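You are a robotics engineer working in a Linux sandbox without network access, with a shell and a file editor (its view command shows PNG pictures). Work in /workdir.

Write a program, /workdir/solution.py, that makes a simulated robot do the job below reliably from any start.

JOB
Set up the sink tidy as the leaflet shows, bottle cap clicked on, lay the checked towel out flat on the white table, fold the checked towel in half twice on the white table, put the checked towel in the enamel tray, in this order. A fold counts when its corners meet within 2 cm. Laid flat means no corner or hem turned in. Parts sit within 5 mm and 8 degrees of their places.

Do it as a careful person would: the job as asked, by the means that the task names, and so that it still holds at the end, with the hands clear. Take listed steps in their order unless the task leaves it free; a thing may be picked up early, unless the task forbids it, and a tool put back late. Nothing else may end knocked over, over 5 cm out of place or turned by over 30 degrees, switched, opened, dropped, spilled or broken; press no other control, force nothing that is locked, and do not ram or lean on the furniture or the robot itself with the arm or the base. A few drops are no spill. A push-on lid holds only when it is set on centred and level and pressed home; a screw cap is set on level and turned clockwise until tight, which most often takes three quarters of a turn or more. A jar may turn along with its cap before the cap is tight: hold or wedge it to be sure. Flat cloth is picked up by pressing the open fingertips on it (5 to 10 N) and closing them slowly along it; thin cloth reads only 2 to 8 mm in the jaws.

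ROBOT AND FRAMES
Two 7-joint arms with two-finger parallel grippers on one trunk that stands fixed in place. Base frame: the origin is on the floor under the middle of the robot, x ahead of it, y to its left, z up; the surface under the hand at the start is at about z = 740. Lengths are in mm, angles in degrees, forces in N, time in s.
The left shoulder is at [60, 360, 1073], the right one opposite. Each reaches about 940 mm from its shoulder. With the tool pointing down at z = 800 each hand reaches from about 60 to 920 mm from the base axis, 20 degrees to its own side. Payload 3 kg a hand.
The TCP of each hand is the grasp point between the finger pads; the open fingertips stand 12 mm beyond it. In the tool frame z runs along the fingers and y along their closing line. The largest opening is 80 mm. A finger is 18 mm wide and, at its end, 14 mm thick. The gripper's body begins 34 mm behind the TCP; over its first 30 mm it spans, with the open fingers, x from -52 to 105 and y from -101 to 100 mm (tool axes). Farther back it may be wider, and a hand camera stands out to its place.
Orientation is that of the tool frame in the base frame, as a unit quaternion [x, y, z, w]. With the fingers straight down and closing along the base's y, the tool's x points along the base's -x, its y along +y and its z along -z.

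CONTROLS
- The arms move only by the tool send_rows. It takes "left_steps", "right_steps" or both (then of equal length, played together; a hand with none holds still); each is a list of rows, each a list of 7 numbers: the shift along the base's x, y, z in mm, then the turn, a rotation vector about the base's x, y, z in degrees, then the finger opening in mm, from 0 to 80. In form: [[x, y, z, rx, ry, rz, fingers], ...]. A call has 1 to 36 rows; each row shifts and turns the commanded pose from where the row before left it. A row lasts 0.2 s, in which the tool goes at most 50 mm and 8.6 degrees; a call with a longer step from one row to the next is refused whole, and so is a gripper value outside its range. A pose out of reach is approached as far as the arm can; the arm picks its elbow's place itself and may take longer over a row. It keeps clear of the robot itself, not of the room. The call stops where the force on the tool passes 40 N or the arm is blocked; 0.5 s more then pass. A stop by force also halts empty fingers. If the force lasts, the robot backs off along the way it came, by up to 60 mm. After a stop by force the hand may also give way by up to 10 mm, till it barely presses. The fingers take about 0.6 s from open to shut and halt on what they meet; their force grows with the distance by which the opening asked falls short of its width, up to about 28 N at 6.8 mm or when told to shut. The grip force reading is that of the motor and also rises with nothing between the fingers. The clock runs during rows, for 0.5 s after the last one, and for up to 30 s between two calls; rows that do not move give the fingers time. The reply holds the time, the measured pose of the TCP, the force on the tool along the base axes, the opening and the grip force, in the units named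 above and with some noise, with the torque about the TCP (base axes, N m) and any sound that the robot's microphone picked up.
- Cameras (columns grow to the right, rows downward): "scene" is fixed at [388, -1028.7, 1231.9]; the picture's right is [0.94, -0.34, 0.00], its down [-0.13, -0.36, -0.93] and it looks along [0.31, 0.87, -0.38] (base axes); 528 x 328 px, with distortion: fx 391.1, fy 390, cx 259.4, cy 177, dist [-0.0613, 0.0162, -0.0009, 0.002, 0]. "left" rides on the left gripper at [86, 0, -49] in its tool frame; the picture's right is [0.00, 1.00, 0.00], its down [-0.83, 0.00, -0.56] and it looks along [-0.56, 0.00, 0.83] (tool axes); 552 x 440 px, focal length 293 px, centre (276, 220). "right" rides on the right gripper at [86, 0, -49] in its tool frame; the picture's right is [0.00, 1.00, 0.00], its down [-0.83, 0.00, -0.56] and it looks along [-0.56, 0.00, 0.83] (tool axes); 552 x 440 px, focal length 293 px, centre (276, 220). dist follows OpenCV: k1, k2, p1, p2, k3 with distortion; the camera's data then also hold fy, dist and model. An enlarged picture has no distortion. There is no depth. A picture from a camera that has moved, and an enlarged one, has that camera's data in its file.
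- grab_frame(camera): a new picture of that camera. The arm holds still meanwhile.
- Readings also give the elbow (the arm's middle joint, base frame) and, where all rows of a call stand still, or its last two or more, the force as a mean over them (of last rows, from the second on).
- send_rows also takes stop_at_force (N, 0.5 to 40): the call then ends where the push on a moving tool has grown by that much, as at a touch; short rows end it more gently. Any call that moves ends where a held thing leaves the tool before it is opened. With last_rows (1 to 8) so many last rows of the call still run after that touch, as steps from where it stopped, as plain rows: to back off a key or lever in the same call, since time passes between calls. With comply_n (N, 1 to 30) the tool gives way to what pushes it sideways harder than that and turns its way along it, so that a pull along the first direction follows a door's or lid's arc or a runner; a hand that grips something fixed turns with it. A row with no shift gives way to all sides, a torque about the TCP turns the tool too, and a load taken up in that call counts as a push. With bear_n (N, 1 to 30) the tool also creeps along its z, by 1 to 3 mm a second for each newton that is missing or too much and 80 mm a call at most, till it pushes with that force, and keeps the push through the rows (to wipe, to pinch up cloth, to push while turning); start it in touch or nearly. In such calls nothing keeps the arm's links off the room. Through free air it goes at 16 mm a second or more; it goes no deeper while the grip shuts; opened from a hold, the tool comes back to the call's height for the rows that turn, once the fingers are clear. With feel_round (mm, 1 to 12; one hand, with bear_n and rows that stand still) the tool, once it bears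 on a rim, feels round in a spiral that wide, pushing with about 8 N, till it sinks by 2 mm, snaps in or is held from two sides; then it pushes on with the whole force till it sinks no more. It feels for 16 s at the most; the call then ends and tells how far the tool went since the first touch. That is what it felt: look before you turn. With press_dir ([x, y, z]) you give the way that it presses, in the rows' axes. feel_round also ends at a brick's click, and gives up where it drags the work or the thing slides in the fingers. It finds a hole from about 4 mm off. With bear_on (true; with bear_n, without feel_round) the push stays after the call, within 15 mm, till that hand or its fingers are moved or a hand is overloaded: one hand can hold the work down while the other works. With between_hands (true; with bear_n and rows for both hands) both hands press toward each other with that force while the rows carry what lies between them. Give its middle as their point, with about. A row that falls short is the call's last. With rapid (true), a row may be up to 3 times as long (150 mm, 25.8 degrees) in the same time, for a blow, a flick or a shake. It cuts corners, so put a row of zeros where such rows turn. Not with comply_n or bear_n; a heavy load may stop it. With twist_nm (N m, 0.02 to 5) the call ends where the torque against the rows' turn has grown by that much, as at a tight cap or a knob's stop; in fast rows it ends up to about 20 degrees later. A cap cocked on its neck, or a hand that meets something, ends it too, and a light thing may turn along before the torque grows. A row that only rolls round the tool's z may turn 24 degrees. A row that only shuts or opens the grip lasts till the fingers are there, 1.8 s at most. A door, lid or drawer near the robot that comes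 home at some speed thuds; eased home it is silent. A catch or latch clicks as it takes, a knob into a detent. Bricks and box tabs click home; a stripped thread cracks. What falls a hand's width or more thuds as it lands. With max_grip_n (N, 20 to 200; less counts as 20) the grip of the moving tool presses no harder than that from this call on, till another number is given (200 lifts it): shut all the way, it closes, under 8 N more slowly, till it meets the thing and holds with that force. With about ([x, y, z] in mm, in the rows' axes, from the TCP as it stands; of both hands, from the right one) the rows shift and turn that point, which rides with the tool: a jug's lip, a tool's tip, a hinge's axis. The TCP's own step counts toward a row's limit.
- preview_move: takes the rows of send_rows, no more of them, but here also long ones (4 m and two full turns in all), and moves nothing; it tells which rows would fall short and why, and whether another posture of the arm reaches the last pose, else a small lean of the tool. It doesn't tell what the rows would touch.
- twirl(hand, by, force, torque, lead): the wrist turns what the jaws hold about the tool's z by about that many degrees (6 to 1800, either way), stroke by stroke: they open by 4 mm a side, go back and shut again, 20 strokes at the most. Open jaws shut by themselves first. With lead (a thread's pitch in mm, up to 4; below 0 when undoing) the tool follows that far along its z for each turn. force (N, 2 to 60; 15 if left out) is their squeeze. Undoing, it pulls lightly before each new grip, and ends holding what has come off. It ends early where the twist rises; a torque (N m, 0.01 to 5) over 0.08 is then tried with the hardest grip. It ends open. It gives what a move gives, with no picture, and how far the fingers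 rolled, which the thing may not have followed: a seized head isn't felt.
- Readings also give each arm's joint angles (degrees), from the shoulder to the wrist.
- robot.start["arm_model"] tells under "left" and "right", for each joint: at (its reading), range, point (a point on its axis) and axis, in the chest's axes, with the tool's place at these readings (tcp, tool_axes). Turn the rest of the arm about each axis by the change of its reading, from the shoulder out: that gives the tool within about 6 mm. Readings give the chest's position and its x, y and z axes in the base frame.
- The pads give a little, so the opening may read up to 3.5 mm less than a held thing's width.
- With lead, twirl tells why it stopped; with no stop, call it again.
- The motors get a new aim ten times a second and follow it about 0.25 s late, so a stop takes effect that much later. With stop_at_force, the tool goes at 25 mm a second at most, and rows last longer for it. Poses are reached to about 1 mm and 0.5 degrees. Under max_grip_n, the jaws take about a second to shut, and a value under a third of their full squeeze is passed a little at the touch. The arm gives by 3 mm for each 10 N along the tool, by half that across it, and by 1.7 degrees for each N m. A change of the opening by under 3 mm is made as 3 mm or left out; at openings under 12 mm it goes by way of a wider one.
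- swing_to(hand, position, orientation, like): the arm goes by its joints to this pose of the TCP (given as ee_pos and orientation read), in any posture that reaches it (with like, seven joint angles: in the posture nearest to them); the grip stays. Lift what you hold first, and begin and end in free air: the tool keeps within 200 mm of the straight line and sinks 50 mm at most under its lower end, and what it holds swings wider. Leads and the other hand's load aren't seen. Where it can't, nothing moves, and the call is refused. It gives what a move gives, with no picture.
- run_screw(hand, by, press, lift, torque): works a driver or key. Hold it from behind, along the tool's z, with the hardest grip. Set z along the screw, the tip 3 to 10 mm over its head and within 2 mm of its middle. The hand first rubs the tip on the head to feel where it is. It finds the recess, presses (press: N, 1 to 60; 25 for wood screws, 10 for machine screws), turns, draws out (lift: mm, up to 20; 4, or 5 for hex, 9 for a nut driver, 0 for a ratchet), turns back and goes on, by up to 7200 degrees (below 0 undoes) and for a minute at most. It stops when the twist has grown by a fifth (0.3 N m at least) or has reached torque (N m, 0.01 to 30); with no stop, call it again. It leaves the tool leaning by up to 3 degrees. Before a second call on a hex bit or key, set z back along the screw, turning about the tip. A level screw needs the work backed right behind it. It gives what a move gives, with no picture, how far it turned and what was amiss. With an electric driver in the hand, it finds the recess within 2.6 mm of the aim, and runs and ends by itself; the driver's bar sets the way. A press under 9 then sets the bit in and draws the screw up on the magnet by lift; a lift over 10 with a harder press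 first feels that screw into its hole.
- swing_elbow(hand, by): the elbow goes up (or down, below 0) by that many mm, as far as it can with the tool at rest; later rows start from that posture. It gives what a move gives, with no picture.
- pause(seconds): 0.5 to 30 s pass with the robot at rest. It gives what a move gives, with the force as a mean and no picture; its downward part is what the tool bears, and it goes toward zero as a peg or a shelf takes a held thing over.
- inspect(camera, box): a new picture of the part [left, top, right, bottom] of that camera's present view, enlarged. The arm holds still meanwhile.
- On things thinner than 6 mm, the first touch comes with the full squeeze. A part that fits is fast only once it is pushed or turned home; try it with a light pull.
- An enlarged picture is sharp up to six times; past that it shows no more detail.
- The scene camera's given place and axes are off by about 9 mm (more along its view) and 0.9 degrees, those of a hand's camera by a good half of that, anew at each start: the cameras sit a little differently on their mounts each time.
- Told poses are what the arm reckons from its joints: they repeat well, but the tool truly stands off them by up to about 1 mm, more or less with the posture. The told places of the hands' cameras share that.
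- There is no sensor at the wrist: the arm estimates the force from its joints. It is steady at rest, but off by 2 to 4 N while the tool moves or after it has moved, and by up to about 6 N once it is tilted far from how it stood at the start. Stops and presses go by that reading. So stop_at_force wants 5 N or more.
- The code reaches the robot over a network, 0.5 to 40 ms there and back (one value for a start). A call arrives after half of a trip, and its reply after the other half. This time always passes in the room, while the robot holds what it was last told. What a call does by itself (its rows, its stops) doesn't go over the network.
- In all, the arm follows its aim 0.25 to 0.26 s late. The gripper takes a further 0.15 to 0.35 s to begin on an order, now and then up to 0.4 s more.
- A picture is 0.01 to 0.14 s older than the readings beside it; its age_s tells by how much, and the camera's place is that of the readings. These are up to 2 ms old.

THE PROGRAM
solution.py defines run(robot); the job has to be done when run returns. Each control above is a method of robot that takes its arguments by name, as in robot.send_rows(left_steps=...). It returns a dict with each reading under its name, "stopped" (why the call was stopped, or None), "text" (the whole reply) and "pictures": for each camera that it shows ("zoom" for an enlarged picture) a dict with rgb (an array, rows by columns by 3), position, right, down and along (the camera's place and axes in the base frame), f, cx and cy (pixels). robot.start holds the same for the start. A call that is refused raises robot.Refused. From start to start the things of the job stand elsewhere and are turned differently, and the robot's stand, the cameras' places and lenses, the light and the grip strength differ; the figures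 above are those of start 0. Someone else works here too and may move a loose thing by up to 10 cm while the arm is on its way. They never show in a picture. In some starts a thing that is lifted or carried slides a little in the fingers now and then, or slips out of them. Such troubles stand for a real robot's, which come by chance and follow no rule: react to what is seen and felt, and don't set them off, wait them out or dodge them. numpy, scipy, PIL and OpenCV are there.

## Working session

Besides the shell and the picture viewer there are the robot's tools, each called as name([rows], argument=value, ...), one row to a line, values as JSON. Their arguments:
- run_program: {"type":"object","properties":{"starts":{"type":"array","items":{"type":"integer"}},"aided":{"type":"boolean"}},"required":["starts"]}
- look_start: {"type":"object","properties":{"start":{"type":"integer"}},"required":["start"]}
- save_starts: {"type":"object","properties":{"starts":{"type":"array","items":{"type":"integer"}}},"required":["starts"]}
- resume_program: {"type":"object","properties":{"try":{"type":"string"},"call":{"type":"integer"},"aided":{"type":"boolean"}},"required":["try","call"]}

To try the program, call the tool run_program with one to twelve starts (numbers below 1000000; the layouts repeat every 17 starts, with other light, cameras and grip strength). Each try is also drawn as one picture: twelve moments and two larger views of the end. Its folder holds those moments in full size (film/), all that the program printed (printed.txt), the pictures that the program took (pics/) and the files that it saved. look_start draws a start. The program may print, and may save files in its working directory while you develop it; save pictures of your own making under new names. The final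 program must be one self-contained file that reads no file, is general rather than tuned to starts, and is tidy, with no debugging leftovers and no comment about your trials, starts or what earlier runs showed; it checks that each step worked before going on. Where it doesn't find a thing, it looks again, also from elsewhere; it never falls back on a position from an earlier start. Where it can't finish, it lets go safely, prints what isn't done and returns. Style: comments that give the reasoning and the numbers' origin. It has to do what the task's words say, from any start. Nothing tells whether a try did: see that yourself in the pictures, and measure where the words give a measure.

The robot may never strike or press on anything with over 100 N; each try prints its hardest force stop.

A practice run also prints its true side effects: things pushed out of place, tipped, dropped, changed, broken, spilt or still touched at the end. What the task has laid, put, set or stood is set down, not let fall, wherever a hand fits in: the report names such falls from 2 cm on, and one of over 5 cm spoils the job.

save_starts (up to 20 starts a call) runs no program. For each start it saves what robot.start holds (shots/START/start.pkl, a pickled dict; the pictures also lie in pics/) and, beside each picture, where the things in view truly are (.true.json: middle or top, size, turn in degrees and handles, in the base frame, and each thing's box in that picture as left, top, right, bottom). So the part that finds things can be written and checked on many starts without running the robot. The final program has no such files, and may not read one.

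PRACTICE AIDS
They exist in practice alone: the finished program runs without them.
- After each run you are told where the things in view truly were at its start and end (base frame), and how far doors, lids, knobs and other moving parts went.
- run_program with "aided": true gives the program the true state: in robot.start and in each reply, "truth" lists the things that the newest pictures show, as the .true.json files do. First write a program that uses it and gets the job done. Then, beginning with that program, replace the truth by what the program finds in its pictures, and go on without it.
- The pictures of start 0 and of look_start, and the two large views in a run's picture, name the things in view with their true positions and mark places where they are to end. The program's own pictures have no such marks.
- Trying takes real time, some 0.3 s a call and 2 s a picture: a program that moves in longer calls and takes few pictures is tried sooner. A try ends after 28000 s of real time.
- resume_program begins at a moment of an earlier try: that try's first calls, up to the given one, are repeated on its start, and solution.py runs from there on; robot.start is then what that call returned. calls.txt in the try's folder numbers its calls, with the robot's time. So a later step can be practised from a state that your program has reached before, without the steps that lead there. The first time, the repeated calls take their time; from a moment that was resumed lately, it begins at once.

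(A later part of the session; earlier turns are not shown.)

```bash
cd /workdir; cat dev/h0.py; cat dev/k4.py; cat dev/pm.py dev/pk.py dev/lib.py dev/res.sh dev/mk.sh; ls runs | tail -20
```

```text
NAMES = {'tidy': 'sink tidy', 'sponge': 'dish sponge', 'cup': 'brush cup', 'brush': 'pot brush', 'bottle': 'soap bottle', 'cap': 'bottle cap', 'tray': 'enamel tray', 'leaflet': 'sink tidy leaflet'}
W = {}
def see(rig, hand, tag):
    view = View(snap(rig, hand, tag), rig.width(hand), MOUNT[hand])
    for k, n in NAMES.items():
        for t in rig.state['truth']:
            if t['name'] != n: continue
            p = np.array([*t['centre'][:2], t['foot_top_z'][0], t['yaw'], 0, 0], float)
            if k == 'leaflet': p[:2] -= 96 * heading(p[3] + 90)
            if k in W and np.linalg.norm(p[:2] - W[k][:2]) > 6 and not tag.startswith(k): log('   MOVED', k, W[k], p, tag)
            if t['tilt'] > 2: log('   TILT', k, t['tilt'], tag)
            W[k] = p
    truth(rig)
    return view
MOUNT = {h: np.zeros(6) for h in HANDS}
SEAT = {'sponge': (0, 36, 6), 'cup': (-39, -16, 6), 'brush': (-39, -16, 10), 'bottle': (39, -16, 6), 'cap': (39, -16, 106)}
GRIP = {'sponge': (54, 45, 36), 'cup': (62, 76, 64), 'brush': (90, 56, 44), 'bottle': (112, 48, 40), 'cap': (16, 54, 44)}
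ENTRY = {'sponge': 32, 'cup': 32, 'brush': 72, 'bottle': 32, 'cap': 120}
def seat(name):
    t = W['tidy']; x, y, z = SEAT[name]
    return np.r_[t[:2] + x * heading(t[3]) + y * heading(t[3] + 90), TABLE + z, t[3], 0, 0]
def others(*names): return {k: v for k, v in W.items() if k not in names}
def plan(name):
    h = 'right'; src, dst = W[name], seat(name); height, wide, narrow = GRIP[name]
    flat = name == 'sponge'
    def best(place, opening, yaws, rolls, pitch, along):
        xy = place[:2] + along * heading(place[3]); mid = middle_yaw(h, xy)
        P = np.array([pose(xy, place[2] + height, wrap(place[3] + y, mid), pitch, r) for y in yaws for r in rolls])
        c = np.minimum(clearance(P, hand_points(opening), others(name)), 16)
        ok = np.array([in_reach(h, p) and in_reach(h, p + [0, 0, 130, 0, 0, 0]) for p in P])
        off = np.abs(P[:, 3] - mid)
        s = np.where(ok, c, -999) - np.abs(P[:, 3] - mid + 30) / 60 - np.maximum(off - 145, 0) / 3 - np.abs(P[:, 5]) / 4
        if flat: s -= np.abs(wrap(P[:, 3] - place[3], 0, 180)) / 5
        return s.max(), P[s.argmax()], c[s.argmax()]
    plans = []
    around = np.arange(0, 360, 10)
    for pitch in (0, 12, -12, 22, 32):
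        for along in (0, -22, 22) if flat else (0,):
            for yaw in (0, 180) if flat else around if name == 'bottle' else (None,):
                if yaw is None: a, b = best(src, wide, around, [0], pitch, 0), best(dst, narrow, around, [0], pitch, 0)
                else:
                    a = best(src, wide, yaw + np.array([0, -10, 10, -20, 20] if flat else [0]), (0, -9, 9, -18, 18) if flat else [0], pitch, along)
                    b = best(dst, narrow, [yaw], [0], pitch, along)
                plans.append((min(a[0], b[0]) + 0.2 * max(a[0], b[0]) - abs(pitch) * 0.2 - abs(along) / 8, a[1], b[1], a[2], b[2], along))
    best = max(plans, key=lambda p: p[0])
    log('  plan', name, np.round(best[1]), np.round(best[2]), np.round(best[3:], 1))
    return best[1:3]
def travel(rig, hand, goal, load=None, skip=(), step=45):
    start = rig.aim[hand]; pts = hand_points(max(rig.grip[hand], 40))
    if load is not None: pts = np.vstack([pts, load])
    for z in np.arange(max(start[2], goal[2]), 1200, 15):
        a, b = start.copy(), goal.copy(); a[2] = b[2] = z
        way = np.linspace(a, b, 14)
        if clearance(way[1:-1], pts, others(*skip)).min() > (6 if load is not None else 20): break
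    return rig.move({hand: a, 'step': step}, {hand: b, 'step': step}, {hand: goal, 'step': step})
def orbit(rig, hand, target, distance, count, tag, pitches=(0, 15, -12, 30, 42), spread=135):
    c = [viewpoint(hand, target, distance, y, pitches, W) for y in middle_yaw(hand, target) + np.arange(-spread, spread + 1, 15)]
    c = [p for p in c if p is not None]
    idx = np.unique(np.linspace(0, len(c) - 1, count).round().astype(int))
    if abs(c[-1][3] - rig.aim[hand][3]) < abs(c[0][3] - rig.aim[hand][3]): idx = idx[::-1]
    rig.grip[hand] = 80; views = []
    for i in idx: travel(rig, hand, c[i]); rig.unwind(hand); views.append(see(rig, hand, tag))
    return views
def assemble(rig):
    h = 'right'
    V = orbit(rig, h, W['tidy'][:3] + [0, 0, 32], 240, 4, 'tidy_orbit'); fit('tidy', W['tidy'], V, others('tidy'), (0, 1, 3), (16, 9, 4, 2.5, 2, 2), MOUNT[h])
    for name in SEAT:
        orbit(rig, h, W[name][:3] + [0, 0, 40], 230, 3, name + '_orbit', (-12, 0, 15, 30, 42) if name == 'bottle' else (0, 15, -12, 30, 42), 120)
        A, B = plan(name); height, wide, narrow = GRIP[name]
        rig.grip[h] = wide
        travel(rig, h, A + [0, 0, 70, 0, 0, 0]); see(rig, h, name + '_hover')
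        if np.linalg.norm(W[name][:2] - A[:2]) > 2:
            A, B = plan(name); travel(rig, h, A + [0, 0, 70, 0, 0, 0])
        rig.move({h: A + [0, 0, 20, 0, 0, 0], 'step': 25}, {h: A, 'step': 10}); see(rig, h, name + '_open')
        rig.jaws([h], [19 if name == 'sponge' else 0]); say(rig, name + ' gripped', [h]); see(rig, h, name + '_shut')
        r = PROFILES[name][0][0] if name in PROFILES else 0
        foot = np.array([[*(r * heading(a)), 0] for a in range(0, 360, 30)]) if r else grid([-42, 0, 42], [-12, 12], [0]) @ Rotation.from_euler('z', W['tidy'][3], degrees=True).as_matrix().T
        load = attitude(B).inv().apply(foot + np.r_[seat(name)[:2] - B[:2], -height])
        if A[5]: rig.go(h, A + [0, 0, 25, 0, 0, 0], 15)
        over = B.copy(); over[2] = TABLE + ENTRY[name] + 9 + height
        travel(rig, h, over, load, (name,), 30); see(rig, h, name + '_over'); say(rig, 'over', [h])
        err = seat(name) - W[name]; log('   error', err[:2].round(1), round(wrap(err[3])), 'z', W[name][2] - rig.aim[h][2] + height)
        if np.abs(err[:2]).max() > 1.2: B[:2] += err[:2]; over[:2] += err[:2]; rig.go(h, over)
        if name == 'cap':
            rig.go(h, B - [0, 0, 12, 0, 0, 0], 2, stop_at_force=8); say(rig, 'touch', [h])
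            st = rig.shift([h], (0, 0, -14), 1.5, stop_at_force=28); say(rig, 'pressed', [h]); log(rig.state['text'][-300:])
        else:
            rig.go(h, B - [0, 0, 3, 0, 0, 0], 4, stop_at_force=8); say(rig, f'in (want {B[2]})', [h])
        see(rig, h, name + '_in')
        rig.jaws([h], [narrow]); rig.go(h, np.r_[rig.aim[h][:2], 945, rig.aim[h][3:]]); see(rig, h, name + '_done')
        err = seat(name) - W[name]; log('   SEATED', name, err[:3].round(1).tolist(), round(wrap(err[3])))
        if np.abs(err[:3]).max() > 3: print('BAD', name, err[:3].round())

def end_spots(c, end, flap): return {h: pose(c.spot_along(c.corner(end, side) - end * flap * c.ahead, side * c.left, 40), 750, c.turn - side * 90) for h, side in SIDES}
def draw_near(rig, c):
    G = end_spots(c, 1, 26)
    need = next(d for d in range(0, 300, 5) if all(in_reach(h, G[h] - [d - 12, 0, 0, 0, 0, 0]) for h in G))
    if need <= 12: return False
    p = (c.corner(-1, 1) + c.corner(-1, -1)) / 2 + 60 * c.ahead; h = 'right'
    approach(rig, {h: pose(p, 760, c.turn)}, 70)
    rig.move({h: pose(p, 810, c.turn)}, {h: pose(p, 760, c.turn), 'step': 15}); rig.jaws([h], [0], max_grip_n=20)
    rig.move({h: pose(p - [need + 5, 0], 766, c.turn), 'step': 15}); print('near', need, rig.width(h), end=' '); rig.jaws([h], [60], max_grip_n=200); up(rig, [h])
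    return True
def spread(rig, c, end, hem, yc, V, front):
    G = end_spots(c, end, V['flap'])
    z = take(rig, G, 40, 7, 'corner', 1, c.middle)
    half = max(170, np.linalg.norm(G['left'][:2] - G['right'][:2]) / 2 - 10)
    two = lambda x, z, step: pair(np.array([x, yc]), z, half, 90, step)
    rig.shift(HANDS, (-20 * end, 0, 50), 20)
    first, stop = front - 15, hem - 46
    if rig.move(two(560, 1120, 30)): raise GiveUp('lift')
    half = max(205, half - 10)
    if rig.move(two(560, 1120, 12), stop_at_force=10): raise GiveUp('stretch')
    pull = lambda: (rig.force('right')[1] - rig.force('left')[1]) / 2
    hist = []
    for half in range(max(220, int(half)), 256, 5):
        if rig.move(two(560, 1120, 5)): raise GiveUp('stretch2')
        hist.append(round(float(pull()), 1))
        if hist[-1] - min(hist) > 3: break
    log('   stretch', half, hist); half -= 4
    if min(rig.width(h) for h in HANDS) < 0.9: raise GiveUp('lost')
    rev = V['rev']; stop = hem - 46 + rev
    rig.move(two(first, 1110, 25), two(first, 1030, 20), two(stop - 100, 825, 22), two(stop - 30, 785 + rev / 2, 12), two(stop, 760 + V['gap'] + rev, 8), two(stop - rev, 757 + V['gap'], 6))
    if V['gap'] < 8: to_z(rig, z, V['gap'] + 2)
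    snap(rig, 'left', 'held')
    if V['roll']:
        R = V['roll']; G = {h: rig.aim[h] + [0, 0, 2, 0, 0, -side * R] for h, side in SIDES}
        rig.move(G); zero = {h: rig.force(h)[2] for h in HANDS}
        rig.jaws(HANDS, [12], max_grip_n=20)
        for k in range(8):
            todo = [h for h in HANDS if rig.force(h)[2] - zero[h] < 3]
            if not todo: break
            rig.shift(todo, (0, 0, -1))
        snap(rig, 'left', 'opened'); n = 8; slope = np.sin(np.radians(R)) / 2
        steps = [[4.0, 0, float(slope * 8 * (k > 1)), 0, 0, 0, 12.0 + 8 * k] for k in range(1, n + 1)] + [[6.0, 0, 0, 0, 0, 0, 76.0]] * 4 + [[0.0] * 6 + [76.0]]
        rig.call('send_rows', left_steps=steps, right_steps=steps)
        for h in HANDS: rig.aim[h] = rig.measured(h); rig.grip[h] = 76
    else: rig.jaws(HANDS, [V['open']], max_grip_n=20)
    snap(rig, 'left', 'opened'); up(rig, HANDS)
def peek(rig, tag, b):
    snap(rig, 'scene', tag); t = tw(rig, tag); print(tag, rel(t, b), end=' '); return t
def fold1(rig, c, front, near, yc, V):
    l, r = (c.corner(1, 1) + c.corner(-1, 1)) / 2, (c.corner(1, -1) + c.corner(-1, -1)) / 2
    v = unit(l - r); a = bearing(v); l, r = c.spot_along(l, v, 50), c.spot_along(r, -v, 50)
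    half = np.linalg.norm(l - r) / 2; m = (l + r) / 2
    z = take(rig, {'left': pose(l, 870, a - 180), 'right': pose(r, 870, a)}, 50, 9, 'middle1', 1, m)
    row = lambda x, z, step: pair(np.array([x, yc]), z, half, 90, step)
    rig.move(pair(m, 830, half, a, 15), pair(m, 950, half, a, 20), row(front - 25, 950, 20))
    rig.move(row(front - 25, 880, 15), row(front + 80, 850, 15), row(near + 125, 790, 15), row(near + 165, 768, 8))
    to_z(rig, z, 12); rig.jaws(HANDS, [24]); rig.shift(HANDS, (18, 0, 4), 8); up(rig, HANDS)
def lay(rig, edge, hem, way, floor, top, tag):
    """wipes the hanging towel over an edge (a point, at height top) and lays it along way, the hems ending hem mm beyond the edge"""
    h = 'left'; b = bearing(way) - 90
    at = lambda s, z, step: {h: leaned(h, pose(edge + s * way, z, b)), 'step': step}
    rig.move(at(-30, top + 280, 20)); rig.unwind(h); peek(rig, 'hang' + tag, b)
    rig.move(at(-30, top + 205, 15), at(90, top + 160, 15), at(hem + 190, floor + 55, 15), at(hem + 230, floor + 32, 8))
    rig.jaws([h], [30]); rig.shift([h], (*(V['push'] * way), 4), 8); up(rig, [h])
def fold2(rig, c, t, front, y, V):
    t = t[:, :2]; o = np.argsort(t[:, 1]); src, dst = t[o[:2]].mean(0), t[o[2:]].mean(0)
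    v = unit(dst - src); u = np.array([v[1], -v[0]]); p = (src + dst) / 2 + 86 * u
    e = c.edge(p - 80 * u, -u), c.edge(p + 80 * u, u); log('   edges', e)
    n = p - (80 + e[0] - V['inset']) * u + V['off'][0] * v; f = n + 136 * unit(p + 68 * u + V['off'][1] * v - n)
    m, a, half = (n + f) / 2, bearing(f - n), 68
    duo = lambda xy, z, turn, step: pair(xy, z, half, turn, step, 0, -15)
    G = duo(m, 870, a, 0); del G['step']
    z = take(rig, G, V['wide'], V['f2'], 'middle2', 2, m); snap(rig, 'right', 'pinch2')
    top = np.array([front - 30, y])
    rig.move(duo(m, 830, a, 15), duo(m, 1020, a, 20)); rig.move(*[duo(m + s * (top - m), 1020, a + s * (90 - a), 20) for s in np.linspace(0, 1, 13)[1:]])
    peek(rig, 'hang2', -90)
    at = lambda s, z, step: duo(np.array([front + s, y]), z, 90, step)
    rig.move(at(-30, 945, 15), at(90, 900, 15), at(45 + 190, 795, 15), at(45 + 230, 772, 8))
    rig.jaws(HANDS, [30]); rig.shift(HANDS, (40, 0, 4), 8); up(rig, HANDS)
def drag(rig, c, end, way, inset, wide=5):
    G = {h: leaned(h, pose(c.spot_along(c.corner(end, side) - inset * end * c.ahead, side * c.left, 20, 16), 750, 0 if end > 0 else -side * 90)) for h, side in SIDES}
    approach(rig, G, 0); bear(rig, G, 4)
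    rig.move({**{h: rig.aim[h] + np.r_[way * end * c.ahead + side * wide * c.left, 0, 0, 0, 0] for h, side in SIDES}, 'step': 10})
    up(rig, HANDS)
def flat(t): T = TRUTH['checked towel']; return np.abs(np.array(sides(t)) - [511, 353, 511, 351]).max() < 7 and T['top_z'] < 751
def regrip(rig, c, kind):
    h = 'left'; u = c.ahead; p = c.middle + 125 * u; p = p + c.edge(p, u) * u
    def close(wide, drift):
        n = int(wide // 5); steps = [[*(drift * wide / 2 / n * u), 0, 0, 0, 0, wide * (1 - k / n)] for k in range(1, n + 1)]
        half = n * 2 // 3
        rig.call('send_rows', left_steps=[[float(x) for x in r] for r in steps[:half]]); snap(rig, h, 'closing')
        rig.call('send_rows', left_steps=[[float(x) for x in r] for r in steps[half:]] + [[0.0] * 7] * 3); rig.aim[h][:2] += drift * wide / 2 * u; rig.grip[h] = 0
    if kind == 'A':
        G = {h: pose(p - 14 * u, 870, c.turn - 180)}; take(rig, G, 80, 24, 'tube', 4, c.middle); rig.aim[h][3] = c.turn - 180; return 90
    inner, wide, drift, force = kind
    G = {h: pose(p - (inner - wide / 2) * u, 870, c.turn - 90, 0, -2.5)}
    approach(rig, G, wide); bear(rig, G, force, 4); snap(rig, h, 'pinned'); close(wide, drift); snap(rig, h, 'shut')
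    rig.shift([h], (0, 0, 30), 10); snap(rig, h, 'regrip'); return 0
def towel(rig):
    front = TRUTH['white table']['top'][0] - 365; near = np.clip(380, front + 35, front + 60)
    left = max([rect(W['tidy'], (156, 110), W['tidy'][3])[:, 1].max()] + [W[k][1] + 30 for k in SEAT])
    yc = max(left + 345, 100)
    home = W['tray'].copy()
    rig.go('left', pose((480, 420), 1080, 0))
    views = orbit(rig, 'right', W['tidy'][:3] + [0, 0, 32], 240, 4, ''); fit('tidy', W['tidy'], views, others('tidy'), (0, 1, 3), (16, 9, 4, 2.5, 2, 2), MOUNT['right'])
    rig.go('right', pose((480, -380), 1060, 45))
    right = rect(home, (235, 320), home[3])[:, 1].min(); need = yc + 290 - right
    if need > 0: slide(rig, home[:2] + [0, need])
    c, t = overview(rig, np.array(TRUTH['checked towel']['corners']).mean(0)[:2], 'pleated')
    mid = np.array([near + 177, yc])
    if draw_near(rig, c): c, t = overview(rig, c.middle - [60, 0], 'pleated')
    for k in range(2):
        spread(rig, c, 1, near + 354 + (0 if V['roll'] else 25), yc, V, front)
        c, t = overview(rig, mid, 'pass'); print('pass', state(c), sides(t), end='; ')
        for j in range(2):
            if flat(t): break
            hem = min(c.corner(-1, 1)[0], c.corner(-1, -1)[0]); way = hem - front + 60
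            drag(rig, c, -1, way, 85); c, t = overview(rig, c.middle - [way, 0], 'near'); print('near', int(way), state(c), sides(t), end='; ')
            smooth(rig, c, 1, near + 354 - (c.corner(1, 1) + c.corner(1, -1))[0] / 2, 8); c, t = overview(rig, mid, 'far'); print('far', state(c), sides(t), end='; ')
        if flat(t): break
    if c.area < 170000: return
    fold1(rig, c, front, near + 15, yc, V)
    c, t = overview(rig, np.array([near + 100, yc]), 'fold1', 3); print('\nFOLD1', (t[1] - t[0])[:2].astype(int), (t[2] - t[3])[:2].astype(int), state(c))
    if c.area < 70000 or c.size[1] < 480: return
    y = max(min(right - 150, 200), left + 150)
    fold2(rig, c, t, front, y, V)
    c, t = overview(rig, np.array([front + 175, y]), 'fold2', 6, 360); print('FOLD2', V['wide'], V['off'], spread4(t), rel(t, -90), state(c))
    if spread4(t) > 70: return
    rig.go('right', pose((480, -380), 1060, 45))
    if need > 0: slide(rig, home[:2])
    turned = regrip(rig, c, V['regrip']); print('regrip', V['regrip'], rig.width('left'), end=' ')
    h = 'left'; rig.move({h: np.r_[rig.aim[h][:2] - 110 * c.ahead, 960, rig.aim[h][3], 0, 0], 'step': 18}, {h: np.r_[rig.aim[h][:2] - 150 * c.ahead, 1046, rig.aim[h][3], 0, 0], 'step': 18})
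    t = W['tray']; way = heading(t[3] + 90)
    lay(rig, t[:2] - 158 * way, 25, way, TABLE + 4, TABLE + 26, '3')
    rig.go(h, viewpoint(h, t[:3], 340, 0, (20, 12, 4), {})); c = Cloth(see(rig, h, 'loaded'), 8); b = t[3]; t = tw(rig, 'loaded'); print('LOADED', spread4(t), rel(t, b), state(c))
ORDER = [1, 4, 7, 12, 13, 15, 0, 9, 6]
V = dict(inset=18, off=(0, 0), f2=14, regrip=(60, 76, 0, 10), push=40)
def run(robot):
    try:
        rig, s = begin(robot); k = ORDER.index(s)
        V.update([dict(flap=26, rev=0, gap=12, open=70, roll=0), dict(flap=26, rev=15, gap=2, open=44, roll=0), dict(flap=36, rev=18, gap=2, roll=12)][k % 3]); print('ABC'[k % 3], end=' ')
        V['wide'] = (80, 60)[k % 2]
        towel(rig)
    except GiveUp as e: print('GAVE UP', e)
# plan-view montage of towel pickles: pm.py cols scale glob...
exec(open('/workdir/dev/lib.py').read())
cols=int(sys.argv[1]); sc=float(sys.argv[2]); ims=[]
for g in sys.argv[3:]:
  for v in load(g):
    t=v.truth.get('checked towel'); c=np.array(t['own_corners']); m=Cloth(v).middle
    H,Wd=int(os.environ.get('H',420)),int(os.environ.get('W',580))
    X,Y=np.meshgrid(m[0]+H/2-np.arange(0,H,1/sc),m[1]+Wd/2-np.arange(0,Wd,1/sc),indexing='ij')
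    im=sample(v.rgb,v.project(np.dstack([X,Y,X*0+742])))[:,:,::-1].astype(np.uint8).copy()
    for k,p in enumerate(c):
        q=(int((m[1]+Wd/2-p[1])*sc),int((m[0]+H/2-p[0])*sc)); cv2.circle(im,q,2,(255,0,0),-1); cv2.putText(im,str(k),(q[0]+3,q[1]),0,0.35,(255,0,0),1)
    cv2.putText(im,v.file.split('/')[1].replace('start','')+' '+os.path.basename(v.file)[:-4],(3,10),0,0.38,(0,0,0),1); ims.append(im)
show(ims,cols)
import sys,glob,pickle,cv2,numpy as np,os
# usage: pk.py cols scale glob...
cols=int(sys.argv[1]); sc=float(sys.argv[2]); ims=[]
for g in sys.argv[3:]:
  for f in sorted(glob.glob(g)):
    im=pickle.load(open(f,'rb'))['pic']['rgb'][:,:,::-1] if f.endswith('pkl') else cv2.imread(f)
    c=np.zeros((440,552,3),np.uint8); h,w=min(440,im.shape[0]),min(552,im.shape[1]); c[:h,:w]=im[:h,:w]
    c=cv2.resize(c,None,fx=sc,fy=sc,interpolation=cv2.INTER_AREA if sc<1 else cv2.INTER_CUBIC)
    cv2.putText(c,f.split('/')[1][4:]+' '+os.path.basename(f)[:-4],(5,14),0,0.45,(0,255,255),1); ims.append(c)
while len(ims)%cols: ims.append(ims[0]*0)
cv2.imwrite('tmp/a.png',np.vstack([np.hstack(ims[i:i+cols]) for i in range(0,len(ims),cols)]))
import glob,pickle,os,sys,time
for f in ['a_head']+[os.path.basename(g)[:-3] for g in sorted(glob.glob('/workdir/src/c*.py'))]:
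    exec(compile(open(f'/workdir/src/{f}.py').read(),f,'exec'))
np.set_printoptions(precision=2,suppress=True,linewidth=170)
NAMES = {'tidy': 'sink tidy', 'sponge': 'dish sponge', 'cup': 'brush cup', 'brush': 'pot brush', 'bottle': 'soap bottle', 'cap': 'bottle cap', 'tray': 'enamel tray', 'leaflet': 'sink tidy leaflet'}
def load(pat, mounts=None):
    out=[]
    for f in sorted(glob.glob(pat)):
        d=pickle.load(open(f,'rb')); s=d['state']
        h=min(HANDS,key=lambda h:np.linalg.norm(np.subtract(s[h+'_ee_pos'],d['pic']['position'])))
        v=View(d['pic'],s[h+'_grip_width'],mounts[h] if mounts else np.zeros(6)); v.hand=h; v.file=f; v.state=s; v.T={}; v.truth={t['name']:t for t in d['truth'] or []}
        for k,n in NAMES.items():
            t=v.truth.get(n)
            if t:
                p=np.array([*t['centre'][:2],t['foot_top_z'][0],t['yaw'],0,0],float)
                if k=='leaflet': p[:2]-=96*heading(p[3]+90)
                v.T[k]=p
        out.append(v)
    return out
def draw(v,name,place,others={},zoom=3,size=130):
    e=edges_of(name,to_own(place,v.eye)); P=to_base(place,e[:,:3]); sh=v.shows(P,{**{o:(a,2.0) for o,a in others.items()},name:(place,-0.8)})
    p=v.project(P); c=(p.min(0)+p.max(0))/2-size/2
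    M=np.array([[zoom,0,-c[0]*zoom],[0,zoom,-c[1]*zoom]])
    im=cv2.warpAffine(np.ascontiguousarray((v.rgb*(0.6+0.4*v.free[...,None]))[:,:,::-1]).astype(np.uint8),M,(int(size*zoom),)*2,flags=cv2.INTER_CUBIC)
    for q,s in zip((p-c)*zoom,sh):
        if s: cv2.circle(im,tuple(np.round(q).astype(int)),1,(255,0,255),-1)
    return im
def show(ims,cols):
    ims=list(ims)
    while len(ims)%cols: ims.append(ims[0]*0)
    cv2.imwrite('/workdir/tmp/a.png',np.vstack([np.hstack(ims[i:i+cols]) for i in range(0,len(ims),cols)]))
def mounts_of(run):
    f=run+'/mounts.npy'
    if os.path.exists(f): return dict(zip(HANDS,np.load(f)))
    M={}
    for h,n in (('left','tray'),('right','tidy')):
        V=load(f'{run}/*_{n}_orbit.pkl'); M[h]=np.zeros(6)
        if not V: continue
        T={}; [T.update(v.T) for v in V]
        t0=time.process_time()
        p,q=fit(n,T[n]+[2,-2,0,1,0,0],V,{k:T[k] for k in T if k!=n},(0,1,3),(16,9,4,2.5,2,2),M[h])
        print(run,n,len(V),'err',(p-T[n])[[0,1,3]],'q',round(q,2),'mount',M[h],round(time.process_time()-t0,1))
    np.save(f,[M[h] for h in HANDS]); return M
#!/bin/sh
grep -E "STOP|SHORT|refused" runs/$1_start*/log.txt | sed 's/runs.\(...\)_start//; s/.log.txt//' | cut -c1-${2:-170}
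#!/bin/bash
cd /workdir; F=""; for a in "$@"; do F="$F dev/$a.py"; done; cat src/a_head.py src/b_rig.py src/c*.py src/d_plan.py src/z_dbg.py $F > solution.py; python3 -m py_compile solution.py; date
032_start12
032_start13
032_start15
032_start4
032_start6
032_start7
032_start9
033_start12
034_start0
034_start1
034_start10
034_start12
034_start13
034_start15
034_start3
034_start4
034_start6
034_start7
034_start8
034_start9
```

```bash
cd /workdir; H=460 W=620 python3 dev/pm.py 4 0.62 'runs/034_*/*_drawn.pkl'; cp tmp/a.png tmp/b.png; H=460 W=620 python3 dev/pm.py 4 0.62 'runs/034_*/*_pleated.pkl'; cp tmp/a.png tmp/c.png;  H=460 W=620 python3 dev/pm.py 4 0.62 'runs/034_*/*_flat.pkl'; for s in 0 1 3 4 6 7 8 9 10 12 13 15; do echo == $s; cat runs/034_start$s/printed.txt | head -c 500; echo; done
```

```text
== 0
flat 0.98 z749 a178 [507, 348, 505, 347] [ 19. -16.]; flat 0.98 z756 a176 [504, 294, 480, 347] [  3. -16.]; GAVE UP not flat

== 1
near 75 flat 0.94 z772 a167 [509, 311, 505, 349] [ 26. -14.]; miss corner; miss corner; miss corner; GAVE UP miss corner

== 3
near 100 flat 1.0 z752 a176 [512, 343, 502, 347] [ 22. -14.]; miss corner; miss corner; miss corner; GAVE UP miss corner

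== 4
GAVE UP stretch

== 6
flat 0.91 z769 a161 [438, 352, 475, 339] [ 22. -15.]; flat 0.89 z770 a160 [450, 347, 432, 343] [ 23. -22.]; GAVE UP not flat

== 7
GAVE UP stretch

== 8
near 25 flat 1.0 z748 a187 [511, 351, 508, 348] [23.  4.]; hang1 [15. 31.  0. 13.] 
FOLD1 (-5.5, 5.5) 50 [-5 -9] [-32 -11] 0.53 z756
w 3.4 3.4 hang2 [  2  12 -15   2] [36.  0. 37. 28.] FOLD2 45 80 -8 73 [[-8, 0], [36, -16], [-22, 28], [-7, -12]] 0.28 z768 a49

== 9
miss corner; GAVE UP stretch

== 10
near 60 flat 1.0 z755 a178 [512, 348, 505, 347] [16. -8.]; miss corner; miss corner; miss corner; GAVE UP miss corner

== 12
flat 1.0 z749 a177 [511, 351, 509, 347] [31. -3.]; hang1 [1. 2. 0. 1.] 
FOLD1 (-5.5, 5.5) 50 [-4 10] [1 5] 0.51 z757
w 3.0 3.9 hang2 [ 16  -6 -14   2] [ 0. 19. 26. 19.] FOLD2 20 80 0 56 [[14, -18], [-6, 4], [-10, 33], [2, -20]] 0.26 z773 a43
regrip 2 (55, 76, -1, 9) [4.2, 7.8] 60 carried 54 LOADED 54 [[14, -25], [-9, 15], [-14, 21], [9, -12]] 0.28 z771 a48

== 13
GAVE UP stretch

== 15
near 20 miss corner; GAVE UP stretch
```

View /workdir/tmp/c.png

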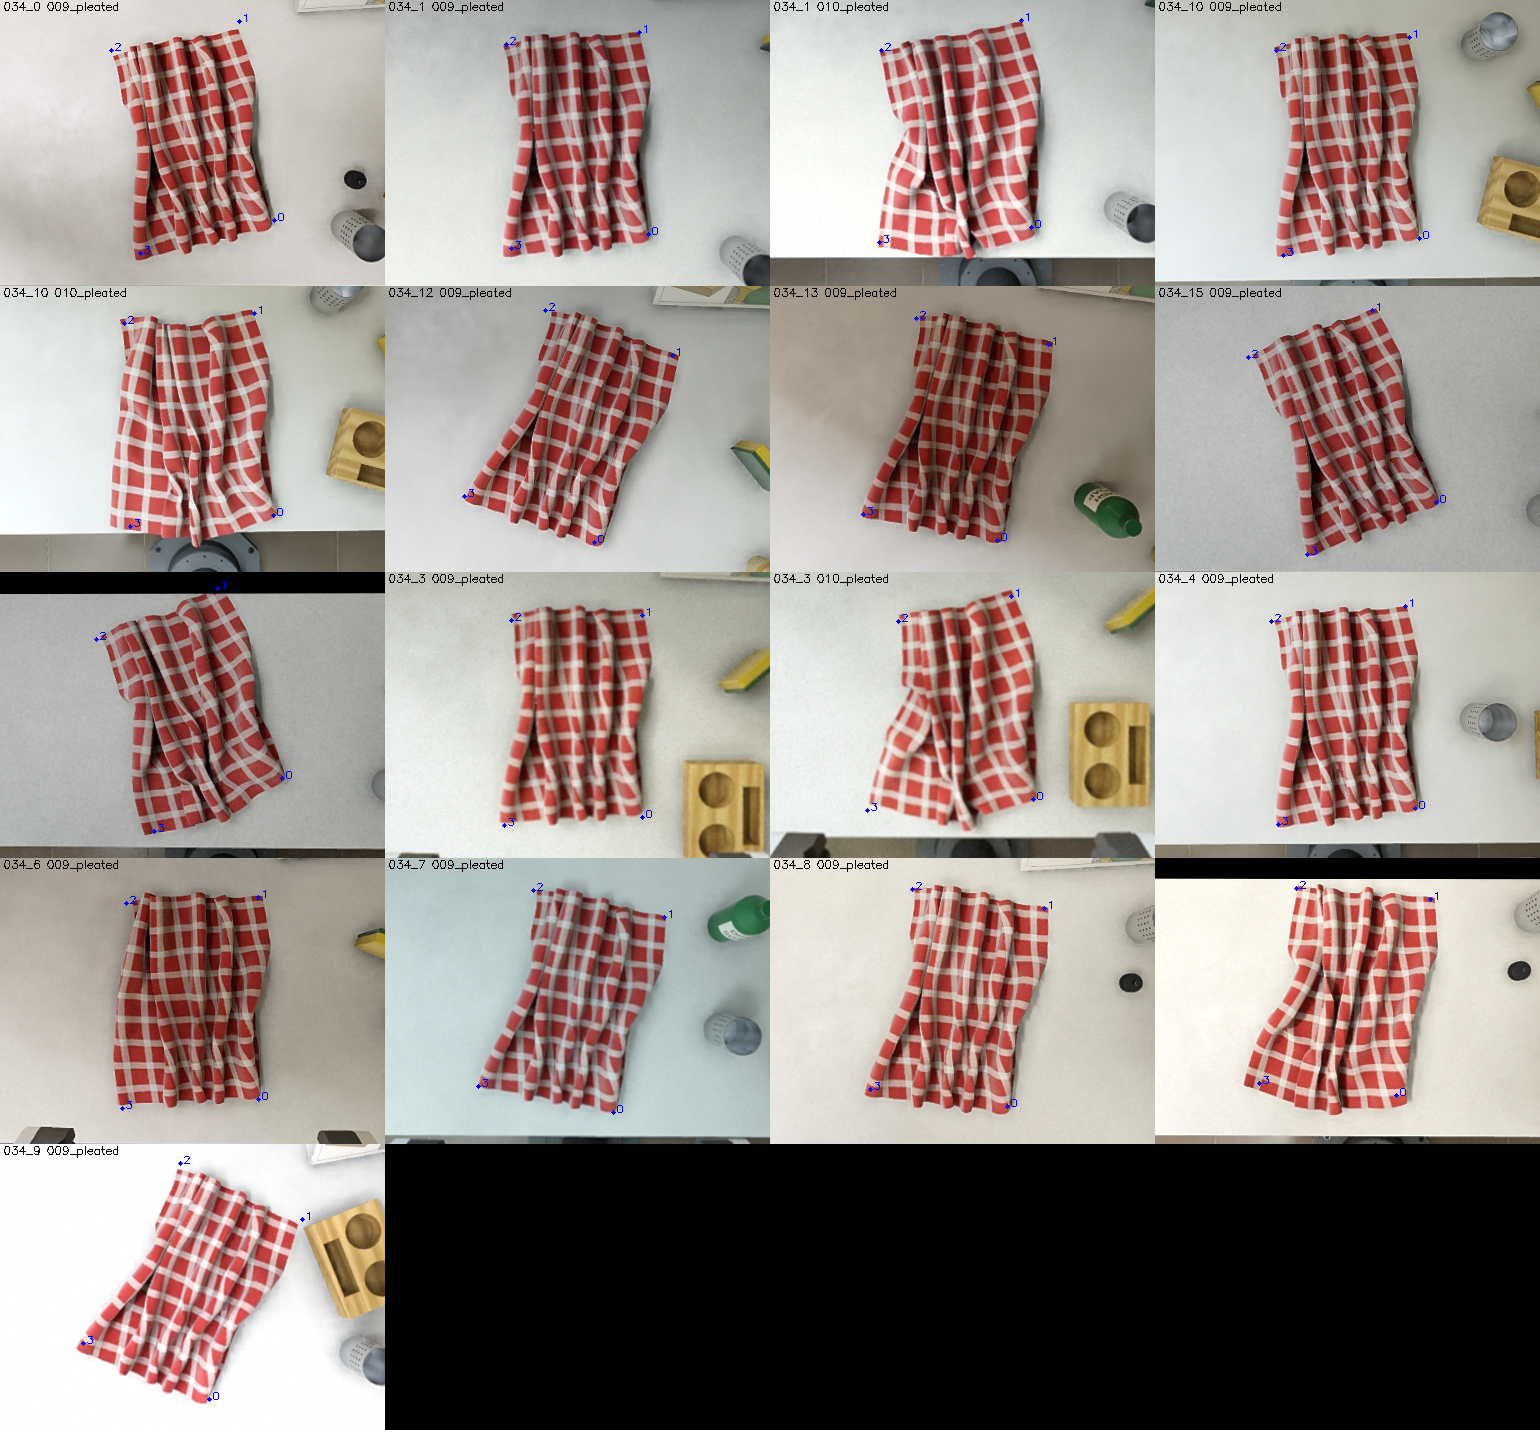

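View /workdir/tmp/b.png

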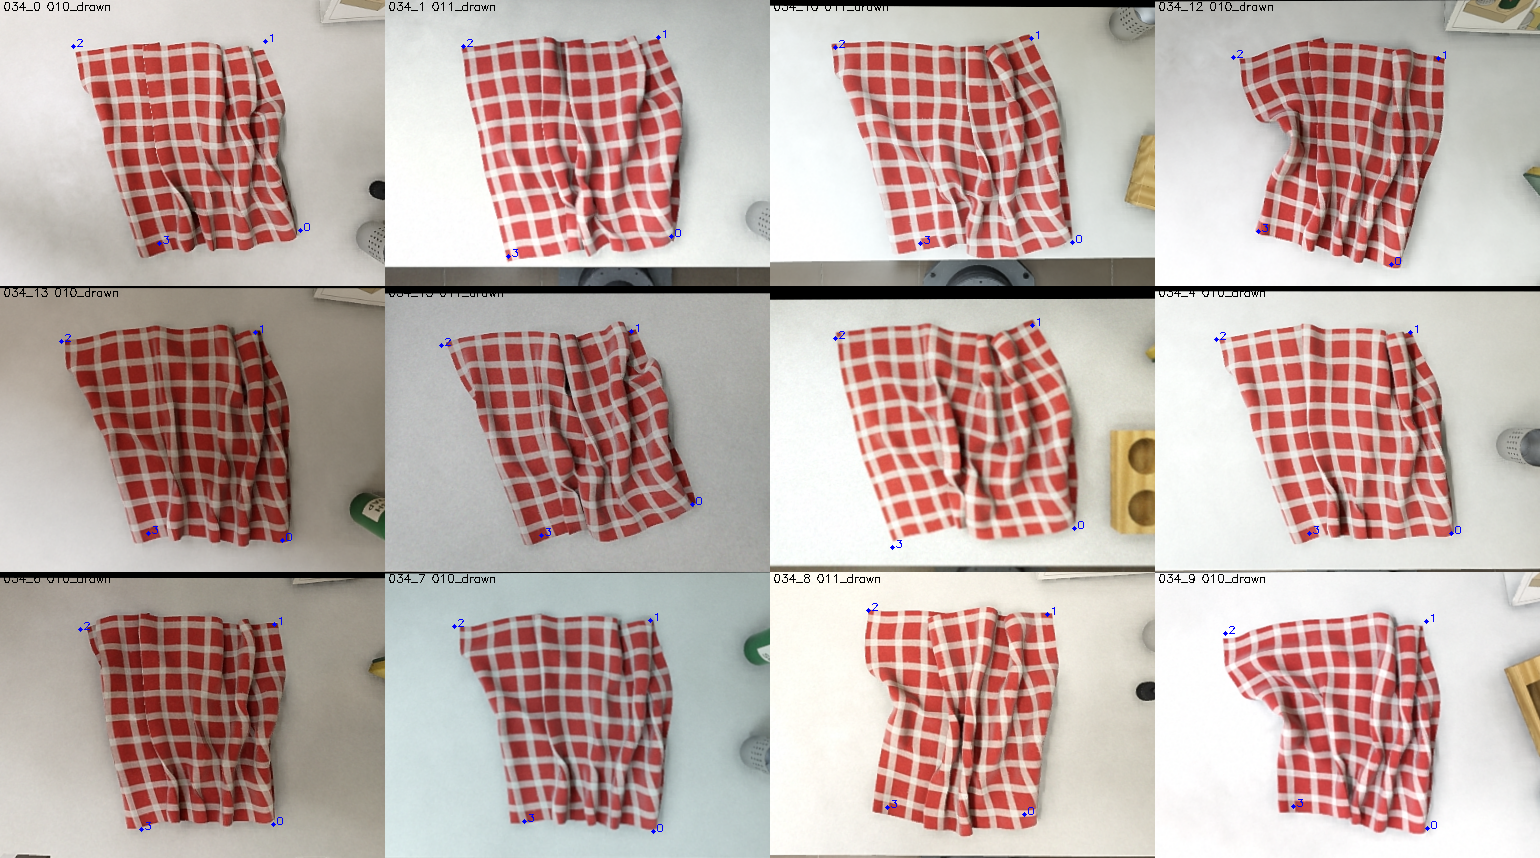

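View /workdir/tmp/a.png

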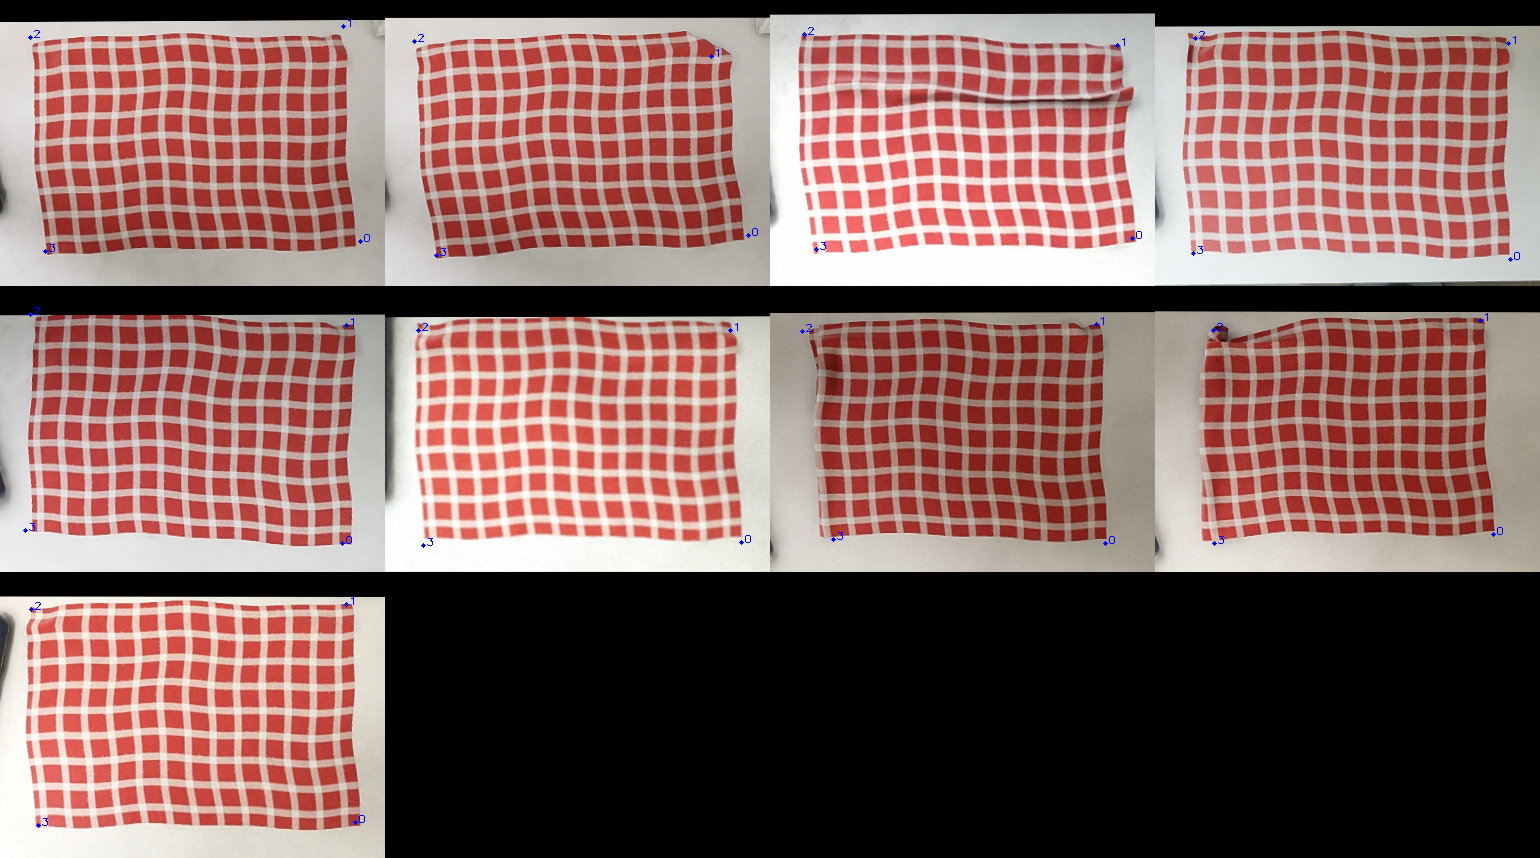

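```bash
cd /workdir; ls -lt dev | head -50 | awk '{print $5,$8,$9}' | tr '\n' ';'; echo; ls runs | cut -c1-3 | uniq -c | tr '\n' ';'; echo; cat dev/k3.py | head -80; cat runs/033_start12/printed.txt | head -30
```

```text
  ;5478 21:31 m1.py;9313 21:31 m0.py;2053 20:37 q1.py;10205 19:48 k4.py;867 19:46 pm.py;1291 19:42 p2.py;7812 19:17 k3.py;113 19:10 r.py;4054 19:04 k2.py;6182 18:34 k1.py;5033 18:26 k0.py;14279 17:58 h3.py;13206 17:31 h2.py;127 17:00 res.sh;6539 16:43 h0.py;199 16:17 mk.sh;9794 16:17 h1.py;2484 16:12 lib.py;1378 16:00 p1.py;14005 15:48 g1.py;1607 15:39 clear.py;594 15:33 f4.py;5682 15:19 f3.py;6349 15:10 f2.py;729 15:07 pk.py;3407 15:02 f1.py;1237 14:48 e9.py;2296 14:43 e8.py;2174 14:36 e7.py;778 14:30 e6.py;6531 14:30 base.py;210 14:28 last.sh;2126 14:28 e4.py;725 14:26 e5.py;2720 14:15 e3.py;2221 14:12 layouts.py;911 14:11 mont.py;1131 14:09 e2.py;840 14:07 e1.py;
      1 002;      1 003;      1 004;      1 005;      1 006;      1 007;      1 008;      1 009;      1 010;      1 011;      1 012;      3 013;      7 014;      8 015;      1 016;      6 017;      1 018;     12 019;      6 020;      6 021;      8 022;      6 023;      8 024;      8 025;      8 026;      1 027;      1 028;      1 029;      8 030;      1 031;      9 032;      1 033;     12 034;
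def end_spots(c, end, flap): return {h: pose(c.spot_along(c.corner(end, side) - end * flap * c.ahead, side * c.left, 40), 750, c.turn - side * 90) for h, side in SIDES}
def draw_near(rig, c):
    G = end_spots(c, 1, 26)
    need = next(d for d in range(0, 300, 5) if all(in_reach(h, G[h] - [d - 12, 0, 0, 0, 0, 0]) for h in G))
    if need <= 12: return False
    p = (c.corner(-1, 1) + c.corner(-1, -1)) / 2 + 60 * c.ahead; h = 'right'
    approach(rig, {h: pose(p, 760, c.turn)}, 70)
    rig.move({h: pose(p, 810, c.turn)}, {h: pose(p, 760, c.turn), 'step': 15}); rig.jaws([h], [0], max_grip_n=20)
    rig.move({h: pose(p - [need + 5, 0], 766, c.turn), 'step': 15}); print('near', need, rig.width(h), end=' '); rig.jaws([h], [60], max_grip_n=200); up(rig, [h])
    return True
def spread(rig, c, end, hem, yc, V, front):
    G = end_spots(c, end, V['flap'])
    z = take(rig, G, 40, 7, 'corner', 1, c.middle)
    half = max(170, np.linalg.norm(G['left'][:2] - G['right'][:2]) / 2 - 10)
    two = lambda x, z, step: pair(np.array([x, yc]), z, half, 90, step)
    rig.shift(HANDS, (-20 * end, 0, 50), 20)
    first, stop = front - 15, hem - 46
    if rig.move(two(560, 1120, 30)): raise GiveUp('lift')
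    half = max(205, half - 10)
    if rig.move(two(560, 1120, 12), stop_at_force=10): raise GiveUp('stretch')
    pull = lambda: (rig.force('right')[1] - rig.force('left')[1]) / 2
    hist = []
    for half in range(max(220, int(half)), 256, 5):
        if rig.move(two(560, 1120, 5)): raise GiveUp('stretch2')
        hist.append(round(float(pull()), 1))
        if hist[-1] - min(hist) > 3: break
    log('   stretch', half, hist); half -= 4
    if min(rig.width(h) for h in HANDS) < 0.9: raise GiveUp('lost')
    rig.move(two(first, 1110, 25), two(first, 1030, 20), two(stop - 100, 825, 22), two(stop - 30, 775, 12), two(stop, 750 + V['gap'], 8))
    snap(rig, 'left', 'held')
    rig.jaws(HANDS, [V['open']], max_grip_n=20); snap(rig, 'left', 'opened')
    if V['pull']: rig.shift(HANDS, (V['pull'], 0, 4), 8)
    up(rig, HANDS)
def peek(rig, tag, b):
    snap(rig, 'scene', tag); t = tw(rig, tag); print(tag, rel(t, b), end=' '); return t
def fold1(rig, c, front, near, yc, V):
    l, r = (c.corner(1, 1) + c.corner(-1, 1)) / 2, (c.corner(1, -1) + c.corner(-1, -1)) / 2
    v = unit(l - r); a = bearing(v); l, r = c.spot_along(l, v, 50), c.spot_along(r, -v, 50)
    half = np.linalg.norm(l - r) / 2; m = (l + r) / 2
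    z = take(rig, {'left': pose(l, 870, a - 180), 'right': pose(r, 870, a)}, 50, 9, 'middle1', 1, m)
    row = lambda x, z, step: pair(np.array([x, yc]), z, half, 90, step)
    rig.move(pair(m, 830, half, a, 15), pair(m, 950, half, a, 20), row(front - 25, 950, 20))
    rig.move(row(front - 25, 880, 15), row(front + 80, 850, 15), row(near + 125, 790, 15), row(near + 165, 768, 8))
    to_z(rig, z, 12); rig.jaws(HANDS, [24]); rig.shift(HANDS, (18, 0, 4), 8); up(rig, HANDS)
def lay(rig, edge, hem, way, floor, top, tag):
    """wipes the hanging towel over an edge (a point, at height top) and lays it along way, the hems ending hem mm beyond the edge"""
    h = 'left'; b = bearing(way) - 90
    at = lambda s, z, step: {h: leaned(h, pose(edge + s * way, z, b)), 'step': step}
    rig.move(at(-30, top + 280, 20)); rig.unwind(h); peek(rig, 'hang' + tag, b)
    rig.move(at(-30, top + 205, 15), at(90, top + 160, 15), at(hem + 190, floor + 55, 15), at(hem + 230, floor + 32, 8))
    rig.jaws([h], [30]); rig.shift([h], (*(V['push'] * way), 4), 8); up(rig, [h])
def fold2(rig, c, t, front, y, V):
    h = 'left'; t = t[:, :2]; o = np.argsort(t[:, 1]); src, dst = t[o[:2]].mean(0), t[o[2:]].mean(0)
    v = unit(dst - src); u = np.array([v[1], -v[0]]); a = bearing(u)
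    p = (src + dst) / 2 + V['across'] * u
    take(rig, {h: pose(p, 870, a - 180 + V['yaw'])}, 80, 17, 'centre', 2, p + 10 * u)
    rig.move({h: np.r_[p, 830, rig.aim[h][3:]], 'step': 15}, {h: np.r_[p, 1020, rig.aim[h][3:]], 'step': 20})
    lay(rig, np.array([front, y]), 45, heading(0), TABLE, TABLE, '2')
def regrip(rig, c, kind):
    h = 'left'; u = c.ahead; p = c.middle + 125 * u; p = p + c.edge(p, u) * u
    def close(wide, drift):
        n = int(wide // 5); steps = [[*(drift * wide / 2 / n * u), 0, 0, 0, 0, wide * (1 - k / n)] for k in range(1, n + 1)]
        half = n * 2 // 3
        rig.call('send_rows', left_steps=[[float(x) for x in r] for r in steps[:half]]); snap(rig, h, 'closing')
        rig.call('send_rows', left_steps=[[float(x) for x in r] for r in steps[half:]] + [[0.0] * 7] * 3); rig.aim[h][:2] += drift * wide / 2 * u; rig.grip[h] = 0
    if kind == 'A':
        G = {h: pose(p - 14 * u, 870, c.turn - 180)}; take(rig, G, 80, 24, 'tube', 4, c.middle); rig.aim[h][3] = c.turn - 180; return 90
    inner, wide, drift, force = kind
    G = {h: pose(p - (inner - wide / 2) * u, 870, c.turn - 90, 0, -2.5)}
    approach(rig, G, wide); bear(rig, G, force, 4); snap(rig, h, 'pinned'); close(wide, drift); snap(rig, h, 'shut')
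    rig.shift([h], (0, 0, 30), 10); snap(rig, h, 'regrip'); return 0
def towel(rig):
    front = TRUTH['white table']['top'][0] - 365; near = np.clip(380, front + 35, front + 60)
    left = max([rect(W['tidy'], (156, 110), W['tidy'][3])[:, 1].max()] + [W[k][1] + 30 for k in SEAT])
    yc = max(left + 345, 100)
    home = W['tray'].copy()
    rig.go('left', pose((480, 420), 1080, 0))
    views = orbit(rig, 'right', W['tidy'][:3] + [0, 0, 32], 240, 4, ''); fit('tidy', W['tidy'], views, others('tidy'), (0, 1, 3), (16, 9, 4, 2.5, 2, 2), MOUNT['right'])
    rig.go('right', pose((480, -380), 1060, 45))
    right = rect(home, (235, 320), home[3])[:, 1].min(); need = yc + 290 - right
[[425.0, -87.0, 743.0], [422.0, -81.0, 741.0], [421.0, 436.0, 741.0], [417.0, 429.0, 743.0]]
0 14 0 F 15.7 14.5 w 3.9 top 41.0 -39.0 bottom 41.0 -39.0 back [ 37. -17.  37. -16.]
    stretched 518 518
0 28 0 F 28.6 24.4 w 3.3 top 44.0 -36.0 bottom 35.0 -26.0 back [ 37. -36.  29. -25.]
    stretched 517 518
0 6 0 F 6.5 6.0 w 3.2 top 38.0 -38.0 bottom 32.0 -27.0 back [ 38. -32.  32. -21.]
    stretched 516 518
0 14 20 F 14.4 1.3 w 14.2 top 34.0 -32.0 bottom 30.0 -25.0 back [ 34. -32.  30. -25.]
    stretched 514 517
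0 14 1 F 15.2 14.4 w 4.1 top 43.0 -35.0 bottom 43.0 -28.0 back [ 36. -35.  36. -28.]
    stretched 516 517
-15 14 0 F 14.1 13.1 w 3.0 top 46.0 -36.0 bottom 38.0 -28.0 back [ 40. -36.  32. -28.]
    stretched 514 516
-15 28 0 F 28.9 25.4 w 3.4 top 46.0 -36.0 bottom 45.0 -28.0 back [ 42. -36.  41. -28.]
    stretched 514 517
0 28 20 F 30.5 27.9 w 3.9 top 40.0 -35.0 bottom 39.0 -30.0 back [ 36. -35.  36. -30.]
    stretched 514 517
0 14 -1 F 5.1 1.3 w 16.1 top 36.0 -33.0 bottom 37.0 -29.0 back [ 36. -33.  37. -29.]
    stretched 515 516
0 14 0 F 17.5 14.5 w 3.3 top 41.0 -36.0 bottom 34.0 -29.0 back [ 37. -36.  30. -29.]
    stretched 514 517
```

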